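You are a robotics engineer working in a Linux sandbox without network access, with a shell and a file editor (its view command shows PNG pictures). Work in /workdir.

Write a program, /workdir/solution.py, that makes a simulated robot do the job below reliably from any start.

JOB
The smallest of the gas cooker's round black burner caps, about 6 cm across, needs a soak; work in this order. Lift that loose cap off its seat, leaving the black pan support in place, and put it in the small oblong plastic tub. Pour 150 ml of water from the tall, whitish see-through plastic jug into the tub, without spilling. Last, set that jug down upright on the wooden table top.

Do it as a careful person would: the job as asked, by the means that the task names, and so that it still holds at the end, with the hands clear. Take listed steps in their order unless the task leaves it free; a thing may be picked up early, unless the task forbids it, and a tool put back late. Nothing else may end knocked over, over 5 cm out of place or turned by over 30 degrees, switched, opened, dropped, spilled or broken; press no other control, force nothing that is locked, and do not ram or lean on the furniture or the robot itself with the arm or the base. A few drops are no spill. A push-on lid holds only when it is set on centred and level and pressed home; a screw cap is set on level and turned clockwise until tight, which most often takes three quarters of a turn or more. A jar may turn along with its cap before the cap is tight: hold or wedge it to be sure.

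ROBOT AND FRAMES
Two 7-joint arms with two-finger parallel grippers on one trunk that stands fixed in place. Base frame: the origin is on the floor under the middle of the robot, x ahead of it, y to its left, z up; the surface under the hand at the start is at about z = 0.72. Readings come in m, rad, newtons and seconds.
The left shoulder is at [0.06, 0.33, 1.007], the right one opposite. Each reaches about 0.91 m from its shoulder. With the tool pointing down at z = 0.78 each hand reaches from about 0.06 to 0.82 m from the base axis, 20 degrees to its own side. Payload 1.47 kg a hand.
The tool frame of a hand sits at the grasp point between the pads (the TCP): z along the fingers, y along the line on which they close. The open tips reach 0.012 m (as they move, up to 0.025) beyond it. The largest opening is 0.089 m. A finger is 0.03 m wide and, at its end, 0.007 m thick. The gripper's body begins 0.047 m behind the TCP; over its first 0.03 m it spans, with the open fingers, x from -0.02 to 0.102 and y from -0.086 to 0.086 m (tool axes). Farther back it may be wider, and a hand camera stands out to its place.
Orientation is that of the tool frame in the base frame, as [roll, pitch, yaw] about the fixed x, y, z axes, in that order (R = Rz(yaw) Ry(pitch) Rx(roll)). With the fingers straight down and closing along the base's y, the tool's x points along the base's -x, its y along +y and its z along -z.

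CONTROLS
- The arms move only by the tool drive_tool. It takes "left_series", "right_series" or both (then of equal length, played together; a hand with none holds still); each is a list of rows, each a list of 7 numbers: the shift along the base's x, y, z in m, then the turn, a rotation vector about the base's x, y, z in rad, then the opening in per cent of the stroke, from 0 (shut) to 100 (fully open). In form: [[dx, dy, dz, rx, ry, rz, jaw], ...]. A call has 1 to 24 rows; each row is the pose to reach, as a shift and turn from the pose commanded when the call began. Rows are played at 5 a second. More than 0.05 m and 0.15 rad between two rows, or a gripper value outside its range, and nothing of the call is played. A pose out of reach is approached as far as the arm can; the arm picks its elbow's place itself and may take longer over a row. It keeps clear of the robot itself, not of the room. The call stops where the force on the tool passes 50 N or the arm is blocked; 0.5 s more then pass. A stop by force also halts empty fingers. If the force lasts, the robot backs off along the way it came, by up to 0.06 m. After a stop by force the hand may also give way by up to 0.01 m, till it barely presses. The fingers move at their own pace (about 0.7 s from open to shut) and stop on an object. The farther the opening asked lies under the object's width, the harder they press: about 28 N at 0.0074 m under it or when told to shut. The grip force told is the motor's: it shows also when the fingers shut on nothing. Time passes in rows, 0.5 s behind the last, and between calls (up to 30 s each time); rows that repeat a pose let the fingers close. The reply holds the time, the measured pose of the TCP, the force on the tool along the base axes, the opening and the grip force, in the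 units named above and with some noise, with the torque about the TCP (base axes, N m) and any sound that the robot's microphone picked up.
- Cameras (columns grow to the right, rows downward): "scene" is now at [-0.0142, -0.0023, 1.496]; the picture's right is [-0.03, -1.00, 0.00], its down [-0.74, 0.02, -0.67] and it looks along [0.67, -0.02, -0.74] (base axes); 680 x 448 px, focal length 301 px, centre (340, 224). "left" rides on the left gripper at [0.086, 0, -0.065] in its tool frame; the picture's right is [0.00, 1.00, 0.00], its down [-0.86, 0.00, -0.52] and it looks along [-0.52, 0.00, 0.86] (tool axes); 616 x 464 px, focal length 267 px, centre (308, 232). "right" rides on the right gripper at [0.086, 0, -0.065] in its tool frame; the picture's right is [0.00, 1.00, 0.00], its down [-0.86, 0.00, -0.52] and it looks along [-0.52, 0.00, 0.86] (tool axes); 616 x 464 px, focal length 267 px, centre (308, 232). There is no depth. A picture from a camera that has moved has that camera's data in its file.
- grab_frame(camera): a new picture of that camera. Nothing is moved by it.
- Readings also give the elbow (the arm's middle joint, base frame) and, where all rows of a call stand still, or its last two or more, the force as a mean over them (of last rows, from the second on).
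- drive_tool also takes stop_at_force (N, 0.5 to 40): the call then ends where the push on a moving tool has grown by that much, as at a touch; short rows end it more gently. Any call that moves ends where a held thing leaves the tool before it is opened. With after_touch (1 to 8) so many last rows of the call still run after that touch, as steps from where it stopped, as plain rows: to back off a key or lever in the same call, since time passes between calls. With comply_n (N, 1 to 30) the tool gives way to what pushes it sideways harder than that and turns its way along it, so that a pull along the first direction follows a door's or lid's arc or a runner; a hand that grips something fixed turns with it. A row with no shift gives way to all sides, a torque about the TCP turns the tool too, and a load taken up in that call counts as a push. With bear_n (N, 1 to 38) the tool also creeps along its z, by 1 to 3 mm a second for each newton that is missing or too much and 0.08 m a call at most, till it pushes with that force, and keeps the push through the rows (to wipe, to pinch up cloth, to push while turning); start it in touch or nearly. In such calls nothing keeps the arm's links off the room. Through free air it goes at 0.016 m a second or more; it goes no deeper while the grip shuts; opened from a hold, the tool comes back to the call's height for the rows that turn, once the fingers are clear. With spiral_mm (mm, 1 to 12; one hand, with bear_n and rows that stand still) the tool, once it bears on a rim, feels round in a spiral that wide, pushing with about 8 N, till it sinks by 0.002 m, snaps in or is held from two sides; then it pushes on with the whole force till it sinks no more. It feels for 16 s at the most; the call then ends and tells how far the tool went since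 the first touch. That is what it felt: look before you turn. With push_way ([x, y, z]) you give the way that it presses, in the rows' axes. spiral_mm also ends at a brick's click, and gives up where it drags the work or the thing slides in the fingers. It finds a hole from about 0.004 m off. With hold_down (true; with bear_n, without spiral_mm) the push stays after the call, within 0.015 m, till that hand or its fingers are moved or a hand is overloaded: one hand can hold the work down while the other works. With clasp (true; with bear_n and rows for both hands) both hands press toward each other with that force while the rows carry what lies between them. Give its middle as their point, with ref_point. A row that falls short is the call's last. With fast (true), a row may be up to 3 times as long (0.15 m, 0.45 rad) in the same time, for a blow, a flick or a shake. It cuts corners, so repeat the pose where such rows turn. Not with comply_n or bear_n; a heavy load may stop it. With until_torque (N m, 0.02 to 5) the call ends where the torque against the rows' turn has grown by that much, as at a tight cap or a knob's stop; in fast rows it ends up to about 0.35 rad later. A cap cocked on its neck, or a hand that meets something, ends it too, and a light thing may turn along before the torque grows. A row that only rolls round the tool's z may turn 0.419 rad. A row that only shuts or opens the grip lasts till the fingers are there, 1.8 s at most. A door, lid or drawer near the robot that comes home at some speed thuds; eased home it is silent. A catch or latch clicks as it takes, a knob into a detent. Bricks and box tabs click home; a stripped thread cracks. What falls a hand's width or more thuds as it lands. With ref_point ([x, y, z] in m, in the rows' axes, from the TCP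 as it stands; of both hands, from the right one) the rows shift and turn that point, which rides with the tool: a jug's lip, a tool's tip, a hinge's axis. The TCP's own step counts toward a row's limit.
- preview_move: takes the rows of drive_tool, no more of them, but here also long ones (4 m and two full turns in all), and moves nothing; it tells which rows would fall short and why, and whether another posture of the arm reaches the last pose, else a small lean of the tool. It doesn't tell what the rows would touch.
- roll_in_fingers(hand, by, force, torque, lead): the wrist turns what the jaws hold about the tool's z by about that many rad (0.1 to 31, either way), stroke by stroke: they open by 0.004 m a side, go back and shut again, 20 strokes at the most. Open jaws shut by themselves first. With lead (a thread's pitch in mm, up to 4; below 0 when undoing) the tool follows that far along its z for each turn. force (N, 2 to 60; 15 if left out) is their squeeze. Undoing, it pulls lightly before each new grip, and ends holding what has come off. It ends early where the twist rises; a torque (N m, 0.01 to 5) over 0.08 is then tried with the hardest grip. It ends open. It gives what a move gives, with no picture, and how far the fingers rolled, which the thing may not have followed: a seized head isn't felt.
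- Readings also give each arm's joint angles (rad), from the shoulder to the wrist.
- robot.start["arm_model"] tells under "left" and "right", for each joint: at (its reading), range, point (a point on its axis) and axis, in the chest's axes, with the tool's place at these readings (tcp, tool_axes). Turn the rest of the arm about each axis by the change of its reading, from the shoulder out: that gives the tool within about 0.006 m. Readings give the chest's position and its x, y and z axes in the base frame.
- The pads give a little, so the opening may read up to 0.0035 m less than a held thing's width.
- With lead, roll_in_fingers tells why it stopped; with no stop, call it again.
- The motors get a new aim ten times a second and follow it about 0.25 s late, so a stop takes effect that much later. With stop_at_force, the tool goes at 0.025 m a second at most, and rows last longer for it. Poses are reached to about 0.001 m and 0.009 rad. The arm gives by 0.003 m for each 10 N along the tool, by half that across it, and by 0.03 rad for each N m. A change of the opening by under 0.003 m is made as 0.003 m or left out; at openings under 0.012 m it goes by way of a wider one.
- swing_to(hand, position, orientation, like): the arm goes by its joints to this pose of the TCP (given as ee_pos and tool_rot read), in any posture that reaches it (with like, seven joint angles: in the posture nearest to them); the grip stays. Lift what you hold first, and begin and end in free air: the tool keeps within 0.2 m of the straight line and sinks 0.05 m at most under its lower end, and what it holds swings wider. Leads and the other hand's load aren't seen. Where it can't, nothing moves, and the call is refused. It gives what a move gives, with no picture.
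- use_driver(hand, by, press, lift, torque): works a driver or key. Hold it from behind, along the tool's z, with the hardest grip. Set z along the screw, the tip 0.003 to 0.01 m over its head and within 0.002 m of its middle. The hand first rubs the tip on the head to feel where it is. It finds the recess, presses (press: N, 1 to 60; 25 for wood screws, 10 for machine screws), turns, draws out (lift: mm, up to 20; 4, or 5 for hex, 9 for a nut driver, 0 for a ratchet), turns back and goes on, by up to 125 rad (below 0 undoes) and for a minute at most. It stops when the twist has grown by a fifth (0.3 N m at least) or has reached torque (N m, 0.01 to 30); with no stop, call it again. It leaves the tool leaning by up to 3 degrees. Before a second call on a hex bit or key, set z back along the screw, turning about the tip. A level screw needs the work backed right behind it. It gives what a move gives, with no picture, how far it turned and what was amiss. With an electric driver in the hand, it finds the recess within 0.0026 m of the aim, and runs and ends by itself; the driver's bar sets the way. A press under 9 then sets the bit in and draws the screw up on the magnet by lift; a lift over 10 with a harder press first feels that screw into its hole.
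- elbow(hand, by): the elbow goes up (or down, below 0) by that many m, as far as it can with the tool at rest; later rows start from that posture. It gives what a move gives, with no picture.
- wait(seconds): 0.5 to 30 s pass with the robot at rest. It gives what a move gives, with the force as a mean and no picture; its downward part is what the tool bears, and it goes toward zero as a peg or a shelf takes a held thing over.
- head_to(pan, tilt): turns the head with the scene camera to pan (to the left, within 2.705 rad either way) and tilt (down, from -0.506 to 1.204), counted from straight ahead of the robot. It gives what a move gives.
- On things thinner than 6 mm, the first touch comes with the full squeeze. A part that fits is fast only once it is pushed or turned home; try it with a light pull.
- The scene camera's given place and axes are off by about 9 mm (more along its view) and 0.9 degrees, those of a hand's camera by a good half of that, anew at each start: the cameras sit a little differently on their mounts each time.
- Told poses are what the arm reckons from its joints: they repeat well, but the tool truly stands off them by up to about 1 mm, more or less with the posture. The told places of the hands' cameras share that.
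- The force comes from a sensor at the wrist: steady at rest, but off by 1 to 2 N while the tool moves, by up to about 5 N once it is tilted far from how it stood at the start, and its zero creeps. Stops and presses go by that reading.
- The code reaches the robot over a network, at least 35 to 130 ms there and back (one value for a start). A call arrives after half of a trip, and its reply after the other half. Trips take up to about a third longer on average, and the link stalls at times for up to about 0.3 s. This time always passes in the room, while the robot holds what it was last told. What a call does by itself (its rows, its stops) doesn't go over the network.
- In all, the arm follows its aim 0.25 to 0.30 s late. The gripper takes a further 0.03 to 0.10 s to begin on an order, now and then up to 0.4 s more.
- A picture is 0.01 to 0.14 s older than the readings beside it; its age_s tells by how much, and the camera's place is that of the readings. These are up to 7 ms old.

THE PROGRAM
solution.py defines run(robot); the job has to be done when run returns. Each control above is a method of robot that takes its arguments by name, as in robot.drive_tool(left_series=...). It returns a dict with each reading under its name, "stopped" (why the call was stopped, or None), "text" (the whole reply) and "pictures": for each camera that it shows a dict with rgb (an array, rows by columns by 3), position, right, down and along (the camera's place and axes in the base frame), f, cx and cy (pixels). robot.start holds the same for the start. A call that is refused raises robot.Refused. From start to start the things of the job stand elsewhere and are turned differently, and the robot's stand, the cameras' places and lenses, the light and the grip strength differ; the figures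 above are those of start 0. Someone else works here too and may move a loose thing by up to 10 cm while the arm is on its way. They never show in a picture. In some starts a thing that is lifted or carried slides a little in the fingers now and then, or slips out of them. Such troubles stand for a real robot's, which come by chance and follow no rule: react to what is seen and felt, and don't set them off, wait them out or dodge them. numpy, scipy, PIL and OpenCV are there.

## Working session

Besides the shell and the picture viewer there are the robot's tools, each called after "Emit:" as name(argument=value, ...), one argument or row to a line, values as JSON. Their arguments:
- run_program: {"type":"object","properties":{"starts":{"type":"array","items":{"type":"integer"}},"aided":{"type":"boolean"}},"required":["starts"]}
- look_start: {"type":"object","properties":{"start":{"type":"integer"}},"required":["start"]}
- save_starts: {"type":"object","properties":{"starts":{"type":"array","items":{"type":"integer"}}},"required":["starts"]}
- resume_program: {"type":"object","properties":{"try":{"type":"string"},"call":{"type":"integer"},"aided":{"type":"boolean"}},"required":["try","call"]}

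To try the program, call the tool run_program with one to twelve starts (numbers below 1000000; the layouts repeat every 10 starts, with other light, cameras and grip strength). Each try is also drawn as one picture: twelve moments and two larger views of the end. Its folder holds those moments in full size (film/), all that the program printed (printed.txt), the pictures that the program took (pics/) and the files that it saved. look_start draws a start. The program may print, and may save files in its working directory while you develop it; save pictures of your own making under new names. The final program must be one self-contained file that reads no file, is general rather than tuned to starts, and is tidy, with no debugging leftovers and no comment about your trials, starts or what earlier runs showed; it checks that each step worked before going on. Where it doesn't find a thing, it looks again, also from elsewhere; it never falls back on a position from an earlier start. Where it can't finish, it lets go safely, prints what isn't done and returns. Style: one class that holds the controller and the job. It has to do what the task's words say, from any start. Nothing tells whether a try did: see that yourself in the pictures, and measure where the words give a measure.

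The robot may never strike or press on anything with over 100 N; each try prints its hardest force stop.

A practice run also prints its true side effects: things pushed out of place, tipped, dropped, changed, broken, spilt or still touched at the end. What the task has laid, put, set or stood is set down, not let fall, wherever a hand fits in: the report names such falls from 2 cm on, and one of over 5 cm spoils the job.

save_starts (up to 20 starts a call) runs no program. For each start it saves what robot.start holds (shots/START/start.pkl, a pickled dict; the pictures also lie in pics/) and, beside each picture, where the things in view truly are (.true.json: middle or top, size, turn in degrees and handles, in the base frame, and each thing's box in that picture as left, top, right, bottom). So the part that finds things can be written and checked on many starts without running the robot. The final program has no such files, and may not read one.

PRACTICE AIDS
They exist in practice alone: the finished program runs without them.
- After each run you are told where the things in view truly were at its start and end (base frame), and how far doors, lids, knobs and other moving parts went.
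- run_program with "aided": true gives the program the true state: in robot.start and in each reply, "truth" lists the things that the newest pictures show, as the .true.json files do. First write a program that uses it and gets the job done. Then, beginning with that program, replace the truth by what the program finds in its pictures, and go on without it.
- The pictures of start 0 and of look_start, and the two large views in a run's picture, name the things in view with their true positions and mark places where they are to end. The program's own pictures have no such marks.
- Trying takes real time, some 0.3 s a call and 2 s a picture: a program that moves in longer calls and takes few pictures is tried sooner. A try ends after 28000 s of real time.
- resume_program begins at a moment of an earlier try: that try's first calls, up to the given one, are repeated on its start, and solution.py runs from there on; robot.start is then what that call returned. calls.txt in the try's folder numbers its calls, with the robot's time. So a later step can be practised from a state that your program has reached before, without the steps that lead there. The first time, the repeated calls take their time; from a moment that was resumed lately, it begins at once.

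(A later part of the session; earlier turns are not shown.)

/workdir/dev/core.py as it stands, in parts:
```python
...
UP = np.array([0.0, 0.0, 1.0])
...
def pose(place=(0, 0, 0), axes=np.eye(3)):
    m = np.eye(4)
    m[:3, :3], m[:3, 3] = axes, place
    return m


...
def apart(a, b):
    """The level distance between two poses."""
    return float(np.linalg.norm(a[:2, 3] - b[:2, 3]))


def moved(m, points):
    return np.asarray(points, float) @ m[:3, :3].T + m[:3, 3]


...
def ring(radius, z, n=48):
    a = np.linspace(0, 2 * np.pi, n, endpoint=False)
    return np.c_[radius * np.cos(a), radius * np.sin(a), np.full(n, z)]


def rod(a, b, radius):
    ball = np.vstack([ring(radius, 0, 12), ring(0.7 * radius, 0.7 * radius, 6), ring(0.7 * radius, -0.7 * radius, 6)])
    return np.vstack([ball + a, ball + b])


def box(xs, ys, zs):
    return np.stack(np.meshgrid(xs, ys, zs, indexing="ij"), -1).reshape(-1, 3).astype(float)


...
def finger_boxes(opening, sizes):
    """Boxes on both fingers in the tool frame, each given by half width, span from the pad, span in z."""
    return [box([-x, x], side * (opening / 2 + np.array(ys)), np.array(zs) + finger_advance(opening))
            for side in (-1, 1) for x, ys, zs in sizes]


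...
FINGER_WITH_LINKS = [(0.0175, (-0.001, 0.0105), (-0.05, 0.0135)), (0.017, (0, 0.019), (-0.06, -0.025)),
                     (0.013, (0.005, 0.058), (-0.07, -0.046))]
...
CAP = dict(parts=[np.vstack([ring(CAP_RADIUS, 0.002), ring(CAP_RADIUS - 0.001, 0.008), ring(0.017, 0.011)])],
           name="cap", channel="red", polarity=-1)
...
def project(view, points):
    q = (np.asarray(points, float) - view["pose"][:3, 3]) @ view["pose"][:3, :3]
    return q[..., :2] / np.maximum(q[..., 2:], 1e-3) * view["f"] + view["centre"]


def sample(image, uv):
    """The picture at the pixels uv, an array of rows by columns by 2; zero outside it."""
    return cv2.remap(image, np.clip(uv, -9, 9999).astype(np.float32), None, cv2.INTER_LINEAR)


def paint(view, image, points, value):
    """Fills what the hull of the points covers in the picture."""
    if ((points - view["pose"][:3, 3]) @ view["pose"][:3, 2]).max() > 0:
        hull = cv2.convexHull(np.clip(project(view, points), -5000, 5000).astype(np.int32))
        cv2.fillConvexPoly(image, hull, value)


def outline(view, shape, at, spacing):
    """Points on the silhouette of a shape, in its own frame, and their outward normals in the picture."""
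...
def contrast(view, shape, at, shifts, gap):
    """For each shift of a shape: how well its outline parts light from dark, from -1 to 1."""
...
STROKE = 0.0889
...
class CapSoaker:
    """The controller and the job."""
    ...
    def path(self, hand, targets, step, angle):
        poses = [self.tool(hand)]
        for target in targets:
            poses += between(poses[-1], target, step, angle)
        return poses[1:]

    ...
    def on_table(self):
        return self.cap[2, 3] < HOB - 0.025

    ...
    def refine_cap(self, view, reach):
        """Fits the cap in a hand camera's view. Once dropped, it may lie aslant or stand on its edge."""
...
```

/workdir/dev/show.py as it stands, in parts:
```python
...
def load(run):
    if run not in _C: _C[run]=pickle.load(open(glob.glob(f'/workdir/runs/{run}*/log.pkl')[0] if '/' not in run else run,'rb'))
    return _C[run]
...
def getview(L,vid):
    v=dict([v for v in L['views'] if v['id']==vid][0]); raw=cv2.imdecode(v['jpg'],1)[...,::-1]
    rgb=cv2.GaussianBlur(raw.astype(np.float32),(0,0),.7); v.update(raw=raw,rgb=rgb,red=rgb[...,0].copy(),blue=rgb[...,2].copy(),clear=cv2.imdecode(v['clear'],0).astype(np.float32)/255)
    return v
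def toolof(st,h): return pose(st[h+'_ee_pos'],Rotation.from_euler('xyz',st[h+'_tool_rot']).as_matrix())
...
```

```bash
cd /workdir && cat > dev/t_ref3.py <<'EOF'
import sys; sys.path.insert(0,'/workdir/dev')
from show import *
import show,glob,time,core
rows=[]
F=[]
fit0=core.fit
def fit1(views,shape,*a,**k):
    r=fit0(views,shape,*a,**k); F.append(r); return r
core.fit=fit1
for f in sorted(sum([glob.glob(f'/workdir/runs/{r}_*/log.pkl') for r in sys.argv[2:]],[])):
    L=pickle.load(open(f,'rb')); last=None; cnt=0
    for n,name,pk in L['snaps']:
        if name!='refine_cap': continue
        vs=[v for v in L['views'] if v['id'].split('_')[0]==str(n) and v['camera']!='scene']
        if not vs: continue
        t=vs[0]['truth'].get('small burner cap')
        if t is None: continue
        d=pickle.loads(pk); s=CapSoaker.__new__(CapSoaker); s.__dict__.update(d)
        neg=apart(s.cap,pose(t['centre']))>.13
        c=np.array(t['centre']); cnt=cnt+1 if last is not None and np.linalg.norm(c-last)<.008 else 0
        if cnt==0: last=c
        if cnt>1 and not neg: continue
        for mask in ([0,1] if not neg and s.burner is not None else [0]):
            v=getview(L,vs[0]['id'])
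            v['clear']=np.zeros_like(v['clear']); v['clear'][4:-4,4:-4]=1; h=v['camera']; tool=toolof(v['state'],h)
            for part in finger_boxes(min(v['state'][h+'_opening'],STROKE),FINGER_WITH_LINKS)+[box([0,.03],[-.09,.09],[-.047])]: paint(v,v['clear'],moved(tool,part),0)
            if mask: paint(v,v['clear'],rod(c,c,0.038),0)
            s.__dict__.update(d); F.clear()
            try: s.refine_cap(v,0.11 if v['pose'][2,3]-s.cap[2,3]>.15 else .05)
            except RuntimeError as e:
                rows.append((f[14:-8],v['id'],neg or mask,None)); continue
            cap,share=min(F,key=lambda r:np.linalg.norm(moved(r[0],0.0055*UP)-0.0055*UP-s.cap[:3,3]))
            err=np.linalg.norm((s.cap[:3,3]-c)[:2])
            pts=project(v,moved(cap,np.vstack([ring(r,0.0055,24) for r in (.008,.016,.024)])))[None]
            cl=sample(v['clear'],pts)[0]>.99; red=sample(v['red'],pts)[0][cl]; blue=sample(v['blue'],pts)[0][cl]
            p,nn=outline(v,CAP,cap,3.0); uv=project(v,moved(cap,p)); seen=sample(v['clear'],uv[None])[0]>.99
            con=contrast(v,CAP,cap,np.zeros((1,3)),0.003)[0]
            rows.append((f[14:-8],v['id'],neg or mask,dict(err=err,share=share,con=con,seen=seen.mean(),face=cl.mean(),red=np.percentile(red,[50,80]) if cl.any() else None,rb=np.percentile(red/(blue+1),[50,80]) if cl.any() else None,tilt=np.degrees(np.arccos(cap[2,2])),tt=t['tilt'],z=s.cap[2,3],tz=c[2]-.0055,table=s.on_table(),med=np.median(v['red']))))
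pickle.dump(rows,open(sys.argv[1],'wb'))
EOF
(python3 dev/t_ref3.py dev/r_a.pkl 012 016 017 019 &  python3 dev/t_ref3.py dev/r_b.pkl 020; wait) 2>&1 | tail -5
cat > dev/t_ref3p.py <<'EOF'
import pickle,numpy as np
R=pickle.load(open('dev/r_a.pkl','rb'))+pickle.load(open('dev/r_b.pkl','rb'))
f=lambda r:'%s %s err%.0f sh%.2f con%.2f seen%.2f con/seen %.2f face%.2f red%s rb%s t%.0f/%s dz%.0f %s'%(r[0],r[1],r[3]['err']*1e3,r[3]['share'],r[3]['con'],r[3]['seen'],r[3]['con']/r[3]['seen'],r[3]['face'],None if r[3]['red'] is None else r[3]['red'].round(),None if r[3]['rb'] is None else r[3]['rb'].round(2),r[3]['tilt'],r[3]['tt'],(r[3]['z']-r[3]['tz'])*1e3,'T' if r[3]['table'] else 'H')
pos=[r for r in R if not r[2]]; neg=[r for r in R if r[2]]
print('pos',len(pos),'fail',[(r[0],r[1]) for r in pos if r[3] is None],'neg',len(neg),'rejected',sum(r[3] is None for r in neg))
good=[r for r in pos if r[3] and r[3]['err']<.008]; bad=[r for r in pos if r[3] and r[3]['err']>=.008]
print('good lowest con'); [print(f(r)) for r in sorted(good,key=lambda r:r[3]['con'])[:12]]
print('good lowest share'); [print(f(r)) for r in sorted(good,key=lambda r:r[3]['share'])[:8]]
print('bad'); [print(f(r)) for r in bad]
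print('neg highest con'); [print(f(r)) for r in sorted([r for r in neg if r[3]],key=lambda r:-r[3]['con'])[:14]]
EOF
python3 dev/t_ref3p.py
```

```text
pos 237 fail [] neg 220 rejected 83
good lowest con
019_start106 43_right err7 sh0.87 con0.26 seen0.77 con/seen 0.34 face0.96 red[44. 57.] rb[0.57 0.58] t19/155 dz-8 H
017_start50 150_right err3 sh0.91 con0.33 seen0.46 con/seen 0.73 face0.44 red[ 71. 214.] rb[0.63 0.84] t0/180 dz1 T
020_start69 133_right err1 sh0.72 con0.36 seen0.71 con/seen 0.50 face0.85 red[42. 54.] rb[0.64 0.71] t0/0 dz3 H
017_start56 115_right err3 sh0.50 con0.42 seen1.00 con/seen 0.42 face1.00 red[ 38. 153.] rb[0.63 2.12] t0/180 dz1 T
020_start67 297_right err0 sh0.77 con0.43 seen0.72 con/seen 0.59 face0.71 red[46. 56.] rb[0.69 0.76] t0/0 dz1 H
012_start20 129_right err2 sh1.00 con0.43 seen0.41 con/seen 1.05 face0.32 red[41. 51.] rb[0.66 0.69] t0/0 dz3 T
020_start67 299_right err1 sh0.79 con0.43 seen0.72 con/seen 0.60 face0.68 red[47. 60.] rb[0.69 0.76] t0/0 dz2 H
020_start69 126_right err1 sh0.85 con0.45 seen0.93 con/seen 0.48 face1.00 red[40. 54.] rb[0.65 0.7 ] t0/0 dz1 H
017_start54 46_right err1 sh0.78 con0.46 seen0.96 con/seen 0.48 face1.00 red[ 97. 125.] rb[0.69 0.73] t22/20 dz1 H
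012_start28 91_right err1 sh0.70 con0.48 seen0.87 con/seen 0.55 face1.00 red[51. 59.] rb[0.67 0.71] t0/0 dz1 H
020_start69 105_right err1 sh0.95 con0.51 seen1.00 con/seen 0.51 face1.00 red[62. 89.] rb[0.68 0.77] t4/0 dz3 H
012_start22 64_right err1 sh0.91 con0.51 seen0.77 con/seen 0.66 face0.69 red[44. 72.] rb[0.64 0.74] t19/19 dz1 H
good lowest share
017_start56 115_right err3 sh0.50 con0.42 seen1.00 con/seen 0.42 face1.00 red[ 38. 153.] rb[0.63 2.12] t0/180 dz1 T
020_start67 283_right err8 sh0.63 con0.67 seen0.85 con/seen 0.80 face0.93 red[50. 65.] rb[0.7  0.74] t0/0 dz10 H
020_start69 112_right err4 sh0.64 con0.53 seen0.89 con/seen 0.60 face1.00 red[46. 60.] rb[0.65 0.72] t0/0 dz5 H
017_start52 103_right err2 sh0.65 con0.70 seen1.00 con/seen 0.70 face1.00 red[53. 70.] rb[0.65 0.7 ] t0/180 dz-3 T
020_start69 119_right err5 sh0.67 con0.59 seen0.85 con/seen 0.69 face0.69 red[41. 53.] rb[0.64 0.69] t0/0 dz6 H
012_start28 111_right err1 sh0.68 con0.61 seen1.00 con/seen 0.61 face1.00 red[42. 61.] rb[0.65 0.7 ] t0/0 dz2 H
012_start28 91_right err1 sh0.70 con0.48 seen0.87 con/seen 0.55 face1.00 red[51. 59.] rb[0.67 0.71] t0/0 dz1 H
020_start69 133_right err1 sh0.72 con0.36 seen0.71 con/seen 0.50 face0.85 red[42. 54.] rb[0.64 0.71] t0/0 dz3 H
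bad
012_start25 93_right err11 sh0.81 con0.77 seen0.85 con/seen 0.90 face1.00 red[13. 18.] rb[0.72 0.95] t35/90 dz-8 H
020_start67 290_right err9 sh0.69 con0.49 seen0.67 con/seen 0.73 face0.82 red[33. 51.] rb[0.67 0.73] t8/0 dz18 H
neg highest con
020_start63 82_right err466 sh0.65 con0.97 seen1.00 con/seen 0.97 face1.00 red[41. 42.] rb[0.61 0.64] t52/101 dz91 H
020_start63 84_right err476 sh0.62 con0.88 seen1.00 con/seen 0.88 face1.00 red[74. 86.] rb[0.76 0.84] t61/101 dz91 H
020_start63 80_right err476 sh0.71 con0.87 seen1.00 con/seen 0.87 face1.00 red[55. 68.] rb[0.65 0.68] t62/101 dz82 H
020_start63 86_right err504 sh0.56 con0.81 seen1.00 con/seen 0.81 face1.00 red[20. 22.] rb[0.68 0.72] t51/101 dz90 H
012_start26 63_right err237 sh0.64 con0.72 seen1.00 con/seen 0.72 face1.00 red[42. 46.] rb[0.64 0.68] t54/22 dz15 H
012_start28 91_right err82 sh0.64 con0.71 seen0.86 con/seen 0.83 face0.43 red[103. 111.] rb[1.75 1.99] t52/0 dz28 H
020_start63 88_right err510 sh0.62 con0.69 seen1.00 con/seen 0.69 face1.00 red[ 73. 108.] rb[0.65 1.02] t47/101 dz87 H
020_start69 70_right err51 sh0.56 con0.67 seen0.71 con/seen 0.95 face0.71 red[119. 159.] rb[1.57 1.84] t53/0 dz25 H
020_start63 90_right err523 sh0.64 con0.67 seen1.00 con/seen 0.67 face1.00 red[101. 126.] rb[0.73 1.01] t53/101 dz77 H
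012_start28 111_right err115 sh0.80 con0.64 seen0.71 con/seen 0.90 face0.36 red[83. 89.] rb[1.79 2.08] t52/0 dz23 H
012_start22 64_right err71 sh0.60 con0.63 seen0.93 con/seen 0.68 face1.00 red[76. 95.] rb[1.98 2.12] t47/19 dz-14 H
017_start57 107_right err108 sh0.67 con0.63 seen0.77 con/seen 0.82 face0.40 red[86. 91.] rb[1.78 1.91] t52/0 dz0 H
020_start67 281_right err38 sh0.74 con0.63 seen0.71 con/seen 0.89 face0.24 red[77. 82.] rb[1.97 2.13] t48/0 dz30 H
017_start50 128_right err134 sh0.73 con0.61 seen1.00 con/seen 0.61 face1.00 red[42. 53.] rb[1.45 1.5 ] t36/180 dz7 T
```

```bash
cd /workdir; wc -l dev/core.py; sed -n 1,420p dev/core.py
```

```text
1272 dev/core.py
"""Puts the cooker's smallest burner cap in the tub, pours 150 ml on it and stands the jug on the table.

Things are located by fitting their known shapes to the edges in the pictures. The water is measured
by its line inside the jug, before and after each pour; the wrist's force sensor is the cross-check.
Lengths are in m, angles in rad, volumes in ml, and poses are 4 x 4 matrices in the base frame.
"""
from contextlib import suppress

import cv2
import numpy as np
from scipy.spatial.transform import Rotation

UP = np.array([0.0, 0.0, 1.0])


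# ---------------------------------------------------------------------------------------- geometry

def wrap(angle, period=2 * np.pi):
    return (angle + period / 2) % period - period / 2


def turn(vector):
    return Rotation.from_rotvec(np.array(vector, float)).as_matrix()


def turn_of(axes):
    return Rotation.from_matrix(axes).as_rotvec()


def pose(place=(0, 0, 0), axes=np.eye(3)):
    m = np.eye(4)
    m[:3, :3], m[:3, 3] = axes, place
    return m


def upright(place, yaw=0.0, tilt=0.0):
    """The pose of a thing that faces along yaw and is tipped forward by tilt."""
    return pose(place, turn([0, 0, yaw]) @ turn([0, tilt, 0]))


def yaw_of(m):
    return float(np.arctan2(-m[0, 1], m[1, 1]))


def tilt_of(m):
    return float(np.arctan2(-m[2, 0], m[2, 2]))


def raised(m, by):
    return pose(by * UP) @ m


def at_height(m, z):
    return raised(m, z - m[2, 3])


def apart(a, b):
    """The level distance between two poses."""
    return float(np.linalg.norm(a[:2, 3] - b[:2, 3]))


def moved(m, points):
    return np.asarray(points, float) @ m[:3, :3].T + m[:3, 3]


def between(a, b, step, angle):
    """Poses that lead from a to b in steps no longer than those given."""
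    shift, spin = b[:3, 3] - a[:3, 3], turn_of(b[:3, :3] @ a[:3, :3].T)
    n = int(max(np.linalg.norm(shift) / step, np.linalg.norm(spin) / angle)) + 1
    return [pose(a[:3, 3] + shift * k / n, turn(spin * k / n) @ a[:3, :3]) for k in range(1, n + 1)]


def ring(radius, z, n=48):
    a = np.linspace(0, 2 * np.pi, n, endpoint=False)
    return np.c_[radius * np.cos(a), radius * np.sin(a), np.full(n, z)]


def rod(a, b, radius):
    ball = np.vstack([ring(radius, 0, 12), ring(0.7 * radius, 0.7 * radius, 6), ring(0.7 * radius, -0.7 * radius, 6)])
    return np.vstack([ball + a, ball + b])


def box(xs, ys, zs):
    return np.stack(np.meshgrid(xs, ys, zs, indexing="ij"), -1).reshape(-1, 3).astype(float)


def grid(reach, step):
    return box(*(np.arange(-round(r / step), round(r / step) + 1) * step for r in reach))


def oblong(half_x, half_y, corner, z):
    arc = ring(corner, z, 24)
    return arc + np.sign(arc + [1e-9, 1e-9, 0]) * [half_x - corner, half_y - corner, 0]


# ------------------------------------------------------------------------------------------ shapes
# A shape is a list of convex parts, the colour channel in which it stands out, and whether it is
# lighter (1) or darker (-1) than its surroundings. Its origin is the middle of its underside.

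JUG_TAPER = 0.0436


def jug_radius(z):
    return 0.05255 + JUG_TAPER * z


def jug_parts():
    """Body, spout (along x) and the handle, which is open at its lower end."""
    body = np.vstack([ring(0.0495, 0.002, 72)] + [ring(jug_radius(z), z, 72) for z in (0.006, 0.212)])
    spout = np.vstack([box([0.081], [-0.002, 0.002], [0.212]), box([0.046], [-0.041, 0.041], [0.212]),
                       [[0.0605, 0, 0.186]]])
    outer = [(-0.1049, 0.0528), (-0.1087, 0.168), (-0.1067, 0.1785), (-0.101, 0.187), (-0.0925, 0.1925),
             (-0.0824, 0.1948), (-0.058, 0.1948)]
    inner = [(-0.0945, 0.0528), (-0.0982, 0.168), (-0.097, 0.174), (-0.0935, 0.1795), (-0.0885, 0.183),
             (-0.0824, 0.1845), (-0.058, 0.1845)]
    cuts = [np.vstack([box([x], [-0.00875, 0.00875], [z]) for x, z in pair]) for pair in zip(outer, inner)]
    return [body, spout] + [np.vstack(pair) for pair in zip(cuts, cuts[1:])]


def finger_advance(opening):
    """How much farther the fingers reach than when they are wide open."""
    return float(np.sqrt(0.055 ** 2 - (opening / 2 - 0.009) ** 2) - 0.042)


def finger_boxes(opening, sizes):
    """Boxes on both fingers in the tool frame, each given by half width, span from the pad, span in z."""
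    return [box([-x, x], side * (opening / 2 + np.array(ys)), np.array(zs) + finger_advance(opening))
            for side in (-1, 1) for x, ys, zs in sizes]


FINGER = [(0.01355, (0, 0.0009), (-0.026, 0.0115)), (0.016, (0.0009, 0.00715), (-0.028, 0.0108)),
          (0.00765, (0.0009, 0.0143), (-0.028, 0.0018))]
FINGER_WITH_LINKS = [(0.0175, (-0.001, 0.0105), (-0.05, 0.0135)), (0.017, (0, 0.019), (-0.06, -0.025)),
                     (0.013, (0.005, 0.058), (-0.07, -0.046))]
HAND_OUTLINE = np.vstack([oblong(0.04, 0.086, 0.02, 0), box([0.07, 0.105], [-0.025, 0.025], [0])])

CAP_RADIUS, TUB_HEIGHT = 0.0322, 0.042
CAP = dict(parts=[np.vstack([ring(CAP_RADIUS, 0.002), ring(CAP_RADIUS - 0.001, 0.008), ring(0.017, 0.011)])],
           name="cap", channel="red", polarity=-1)
TUB = dict(parts=[np.vstack([oblong(0.0606, 0.088, 0.0236, TUB_HEIGHT), oblong(0.0606, 0.088, 0.0236, 0.040),
                             oblong(0.045, 0.071, 0.0166, 0.001)])], name="tub", channel="blue", polarity=1)
JUG = dict(parts=jug_parts(), name="jug", channel="blue", polarity=1)
JUG_BODY, JUG_HANDLE = dict(JUG, parts=JUG["parts"][:1]), dict(JUG, parts=JUG["parts"][2:])
JUG_SKIN = np.vstack([ring(jug_radius(z), z, 24) for z in np.linspace(0, 0.212, 22)] + JUG["parts"][1:])
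JUG_LIP = np.array([0.081, 0.0, 0.212])
HANDLE_WIDTH = 0.0156               # as the shut fingers read it
JUG_CREST = (0.0567, 0.190)         # x and z of the ridge that the water crosses into the spout
HANDLE_GRIP = pose([-0.102, 0.008, 0.153], np.array([[0, -1, 0], [0, 0, -1], [1, 0, 0]]))

# The pan support, measured from the small burner's seat: four prongs, and a frame with a rounded corner.
PRONGS = [((-0.051, -0.012), (-0.095, -0.012)), ((0.051, -0.012), (0.137, -0.012)),
          ((0, 0.04), (0, 0.123)), ((0, -0.063), (0, -0.113))]
FRAME = [(-0.095, 0.123), (-0.095, -0.014), (-0.088, -0.051), (-0.069, -0.082), (-0.036, -0.105), (0, -0.113),
         (0.137, -0.113), (0.137, 0.123)]
BARS = np.array([[(*a, 0.019), (*b, 0.019)] for a, b in PRONGS]
                + [[(*a, 0), (*b, 0)] for a, b in zip(FRAME, FRAME[1:] + FRAME[:1])])
BAR_RADIUS = 0.005
KNOB_TIPS, COOKER_SIDES = -0.148, (-0.13, 0.39)     # the cooker's outline, along x and y from the same seat
SUPPORT = dict(parts=[rod(a, b, BAR_RADIUS) for a, b in BARS], name="pan support", channel="red", polarity=-1)


def toward_roomy_gap(x, y):
    """The next place on the way round the burner, under the prongs, to where fingers fit beside the cap."""
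    bearing = (np.arctan2(y, x) + 0.2) % (2 * np.pi) - 0.2
    bearing += np.clip(2.31 - bearing, -0.7, 0.7)
    return 0.074 * np.array([np.cos(bearing), np.sin(bearing), 0])


def water(tilt, x, z):
    """What the tipped jug holds when the surface passes through its point (x, 0, z)."""
    layers = np.arange(0.0031, 0.212, 0.0002)
    radius = jug_radius(layers) - 0.002
    edge = np.clip((x + (layers - z) / np.tan(max(tilt, 0.005))) / radius, -1, 1)
    return float((radius ** 2 * (np.arccos(edge) - edge * np.sqrt(1 - edge ** 2))).sum() * 0.0002 * 1e6)


TILTS = np.radians(np.arange(5.0, 90.0, 0.5))
CAPACITIES = np.array([water(tilt, *JUG_CREST) for tilt in TILTS])


def capacity(tilt):
    return float(np.interp(tilt, TILTS, CAPACITIES))


def brim_tilt(volume):
    """The tilt at which this much water is about to run out."""
    return float(np.interp(-volume, -CAPACITIES, TILTS))


# ------------------------------------------------------------------------------------------ vision

def camera_pose(picture):
    axes = np.column_stack([picture[k] for k in ("right", "down", "along")])
    return pose(picture["position"], Rotation.from_matrix(axes).as_matrix())


def project(view, points):
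    q = (np.asarray(points, float) - view["pose"][:3, 3]) @ view["pose"][:3, :3]
    return q[..., :2] / np.maximum(q[..., 2:], 1e-3) * view["f"] + view["centre"]


def sample(image, uv):
    """The picture at the pixels uv, an array of rows by columns by 2; zero outside it."""
    return cv2.remap(image, np.clip(uv, -9, 9999).astype(np.float32), None, cv2.INTER_LINEAR)


def paint(view, image, points, value):
    """Fills what the hull of the points covers in the picture."""
    if ((points - view["pose"][:3, 3]) @ view["pose"][:3, 2]).max() > 0:
        hull = cv2.convexHull(np.clip(project(view, points), -5000, 5000).astype(np.int32))
        cv2.fillConvexPoly(image, hull, value)


def outline(view, shape, at, spacing):
    """Points on the silhouette of a shape, in its own frame, and their outward normals in the picture."""
    hulls = []
    for part in shape["parts"]:
        uv = project(view, moved(at, part))
        order = cv2.convexHull(uv.astype(np.float32), returnPoints=False)[:, 0]
        hulls.append((part[order], uv[order], np.roll(uv[order], -1, 0) - uv[order]))
    points, normals = [], []
    for k, (corners, _, sides) in enumerate(hulls):
        length = np.linalg.norm(sides, axis=1) + 1e-9
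        ends = np.cumsum(length)
        along = np.linspace(0, ends[-1], int(min(ends[-1] / spacing, 1200)) + 4, endpoint=False)
        i = np.searchsorted(ends, along, side="right")
        share = ((along - ends[i]) / length[i] + 1)[:, None]
        p = corners[i] * (1 - share) + corners[(i + 1) % len(corners)] * share
        n = sides[i, ::-1] * [1, -1] / length[i, None]
        beyond = project(view, moved(at, p)) + n
        bare = np.ones(len(p), bool)
        for _, uv, edges in hulls[:k] + hulls[k + 1:]:
            out = edges[:, ::-1] * [1, -1]
            bare &= (beyond @ out.T > (uv * out).sum(1)).any(1)
        points.append(p[bare])
        normals.append(n[bare])
    return np.vstack(points), np.vstack(normals)


def contrast(view, shape, at, shifts, gap):
    """For each shift of a shape: how well its outline parts light from dark, from -1 to 1."""
    pixels = max(1.5, gap * view["f"] / np.linalg.norm(at[:3, 3] - view["pose"][:3, 3]))
    p, n = outline(view, shape, at, 1.5 * pixels)
    uv = project(view, moved(at, p) + shifts[:, None])
    image = view[shape["channel"]]
    step = (sample(image, uv - pixels * n) - sample(image, uv + pixels * n)) * shape["polarity"]
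    return (np.clip(step / 40, -1, 1) * sample(view["clear"], uv)).mean(1)


def search(views, shape, guesses, reach, step):
    """The pose with the best contrast on a grid round the guesses, the nearer of equals, and that contrast."""
    for shifts, gap in ((grid(reach, step), 0.7 * step), (grid(np.minimum(reach, step), step / 3), 0.35 * step)):
        scores = np.array([np.mean([contrast(view, shape, at, shifts, gap) for view in views], 0) for at in guesses])
        i, k = np.unravel_index(np.argmax(scores - 0.2 * np.linalg.norm(shifts, axis=1)), scores.shape)
        guesses = [pose(shifts[k]) @ guesses[i]]
    return guesses[0], float(scores[i, k])


def find_edges(image, uv, normals, reach, polarity):
    """The offset along each normal to the best edge within reach, and that edge's strength."""
    steps = np.arange(-reach - 1.0, reach + 1.01, 0.5)
    line = uv[:, None] + steps[:, None] * normals[:, None]
    tangent = (normals[:, ::-1] * [1, -1])[:, None]
    profile = sum(sample(image, line + k * tangent) for k in (-1.5, 0, 1.5)) / 3
    slope = (profile[:, :-2] - profile[:, 2:]) * polarity
    peak = (slope[:, 1:-1] >= slope[:, :-2]) & (slope[:, 1:-1] >= slope[:, 2:])
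    merit = np.sqrt(np.maximum(slope[:, 1:-1], 0)) * peak * np.exp(-0.5 * (steps[2:-2] / reach) ** 2)
    k = merit.argmax(1) + 1
    a, b, c = (slope[np.arange(len(uv)), k + d] for d in (-1, 0, 1))
    fine = np.clip(0.5 * (a - c) / np.minimum(a - 2 * b + c, -1e-6), -0.5, 0.5)
    return steps[k + 1] + 0.5 * fine, np.where(merit.max(1) > 0, b, 0)


def fit(views, shape, guess, spread, pivot=(0, 0, 0), reach=8.0):
    """Moves a shape until its outline lies on edges. Gives its pose and the share that does.

    spread tells how far the guess may be off, along and about the shape's axes through the pivot.
    """
    def placed(x):
        axes = turn(x[3:] * spread[3:])
        return guess @ pose(x[:3] * spread[:3] + pivot - axes @ pivot, axes)

    x = np.zeros(6)
    for pixels in np.maximum(np.round(np.geomspace(reach, 1.5, 8)), 2):
        at, nudged = placed(x), [placed(x + 0.01 * e) for e in np.eye(6)]
        found, shown = [], 0.0
        for view in views:
            p, n = outline(view, shape, at, 3.0)
            uv = project(view, moved(at, p))
            seen = sample(view["clear"], uv[None])[0] > 0.99
            shown = max(shown, seen.mean() / 0.25, seen.sum() / 100)
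            if seen.sum() > 10:
                p, n, uv = p[seen], n[seen], uv[seen]
                rates = [((project(view, moved(m, p)) - uv) * n).sum(1) * 100 for m in nudged]
                found.append(np.c_[(*find_edges(view[shape["channel"]], uv, n, pixels, shape["polarity"]), *rates)])
        if not found:
            return guess, 0.0
        found = np.vstack(found)
        offset, strength, rate = found[:, 0], found[:, 1], found[:, 2:]
        trust = np.clip((strength - 1.5) / 6, 0, 1) / (0.5 * pixels) ** 2
        step = np.zeros(6)
        for scale in (1.0, 0.6, 0.4, 0.3, 0.3):
            weight = trust / (1 + ((offset - rate @ step) / (scale * pixels)) ** 2) ** 2
            step = np.linalg.solve(rate.T @ (rate * weight[:, None]) + np.eye(6), rate.T @ (weight * offset) - x)
        x += step
    on_edge = (np.abs(offset - rate @ step) < 1.0) & (strength > 3)
    return placed(x), float(on_edge.mean() * min(shown, 1))


def best_fit(views, shape, guesses, *arguments, **options):
    return max((fit(views, shape, guess, *arguments, **options) for guess in guesses), key=lambda result: result[1])


def water_in_view(view, jug, least, most):
    """The water in the jug, within the limits, by the thin dark line where it meets the far wall; or None.

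    The white wall is often overexposed, so the darkest colour channel is used.
    """
    levels, inset, up = np.arange(-0.02, 0.16, 0.0002)[:, None], 0.0043, jug[2, :3]
    away = (jug[:3, 3] - view["pose"][:3, 3]) @ jug[:3, :3]
    angles = np.arctan2(away[1], away[0]) + np.linspace(-0.7, 1.4, 81)
    slope = -(up[0] * np.cos(angles) + up[1] * np.sin(angles)) / up[2]
    z = (levels + (jug_radius(0) - inset) * slope) / (1 - JUG_TAPER * slope)
    radius = jug_radius(z) - inset
    uv = project(view, moved(jug, np.stack([radius * np.cos(angles), radius * np.sin(angles), z], -1)))
    grey = view["rgb"].min(2)
    strip = sample(grey, uv)
    wall = cv2.erode(np.float32(grey > 0.8 * np.percentile(strip, 80)), np.ones((9, 9), np.uint8), borderValue=0)
    clear = (cv2.erode(sample(wall, uv), np.ones((21, 1), np.uint8)) > 0.99) & (z > 0.005)
    dip = cv2.GaussianBlur(strip, (1, 41), 8) - cv2.GaussianBlur(strip, (1, 11), 2)
    score = (np.clip(dip, -1, 3) * clear).sum(1) / np.maximum(clear.sum(1), 30)
    volumes = np.array([water(np.arccos(up[2]), 0.0, level) for level in levels[:, 0]])
    score[(volumes < least) | (volumes > most)] = 0
    return float(volumes[score.argmax()]) if score.max() > 0.4 else None


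# ----------------------------------------------------------------------------------------- the job

TABLE = 0.72                        # nominal heights, from which the searches set out
HOB, SEAT, FRAME_TOP, PRONG_TOP = TABLE + np.array([0.086, 0.105, 0.111, 0.13])
HEAD = (0.1, 0.92)                  # pan and tilt that show the whole worktop
WORKTOP = np.array([0.5, 0.15, 0.0])
CELL = 0.005
CELLS = box(np.arange(0.1, 0.8, CELL), np.arange(-0.6, 0.9, CELL), [TABLE]).reshape(140, 300, 3)

HANDS = ("left", "right")
SHOULDER = {"left": np.array([0.06, 0.33, 1.007]), "right": np.array([0.06, -0.33, 1.007])}
REACH_DOWN = 0.705                  # from the shoulder, with the tool pointing straight down
ALL_ROUND = np.radians(np.arange(-180, 180, 10))
FINGERS_DOWN = np.diag([1.0, -1.0, -1.0])
CAP_YAW = -np.pi / 4                # the fingers close between the prongs, the hand's flat side to the jug
ASIDE = upright([0.46, 0.50, 0.87], 0.2, 0.15)  # where the jug waits while the right hand works near it
PARK = {"left": ASIDE @ HANDLE_GRIP, "right": pose([0.36, -0.36, 1.03], turn([0, 0, -np.pi / 2]) @ FINGERS_DOWN)}
PARK_POSTURE = {"left": [0.95, -1.1, -1.7, 2.05, 0.35, 1.6, -1.7], "right": [-0.3, -0.6, 0.15, 2.4, 0.1, 1.35, 1.35]}
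OPEN, ROUND_CAP, CLOSE_TO_CAP, ROUND_HANDLE, SHUT = 100.0, 92.0, 83.0, 35.0, 0.0
STROKE = 0.0889

WANTED = 150.0
CARRY_TILT, READ_TILT = np.radians([8.0, 35.0])
FLOW_TIME = 2.7                     # s in which the water above the crest falls to 1 / e
EMPTY_JUG = 175.0                   # its weight in ml of water


class CapSoaker:
    """The controller and the job."""

    def __init__(self, robot):
        self.robot = robot
        self.state = robot.start
        self.troubles = (RuntimeError, robot.Refused)
        self.jaw = {"left": OPEN, "right": OPEN}
        pictures = robot.start["pictures"]
        self.told_mount = {hand: np.linalg.inv(self.tool(hand)) @ camera_pose(pictures[hand]) for hand in HANDS}
        self.mount = dict(self.told_mount, scene=np.eye(4))
        self.brightest = {hand: self.view(hand, pictures[hand])["red"] for hand in HANDS}
        self.tub = self.jug = self.cap = None
        self.burner = None          # the cap's seat, turned like the pan support
        self.room_map = None        # over the table's cells: the distance to what is not bare wood, below 0 within it
        self.table_red = None       # over the same cells: how light they were at first
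        self.cap_hand = None        # the hand that holds the cap
        self.cap_fell = False       # whether it has just slipped out of that hand
        self.jug_in_hand = None     # the jug's pose in the left tool's frame while it is held
        self.unladen = None         # the left wrist's reading without it
        self.volume = None          # what the jug held at the last reading
        self.expected = None        # what it should hold now, by the flow law
        self.line_seen = False      # whether the volume rests on the water's line, not on weight alone
        self.tare = None            # what the wrist bears besides the water during a reading
        self.poured = 0.0
        self.crest_error = 0.0      # rad by which the jug pours later than its shape suggests

    def run(self):
        steps = [("looking over the table", self.survey),
                 ("putting the cap in the tub", self.cap_into_tub),
                 ("pouring 150 ml into the tub", self.pour),
                 ("standing the jug on the table", self.finish)]
        for k, (name, step) in enumerate(steps):
            if not self.attempt(name, step):
                for release in (self.put_cap_down, self.stand_jug, self.clear_view):
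                    self.attempt("letting go", release, tries=3)
                print("Not done: " + "; ".join(name for name, _ in steps[k:]) + ".")
                return
        print(f"Done: the cap soaks in {self.poured:.0f} ml and the jug stands on the table.")

    def attempt(self, name, step, tries=15):
        """Runs a step until it works. Each step begins by looking at how things stand."""
        for _ in range(tries):
            try:
                step()
                return True
            except self.troubles as trouble:
                print(f"Trouble in {name}: {trouble}")
        return False

    # ------------------------------------------------------------------------------------ moving

    def call(self, control, **arguments):
        self.state = getattr(self.robot, control)(**arguments)
        return self.state

    def tool(self, hand):
```

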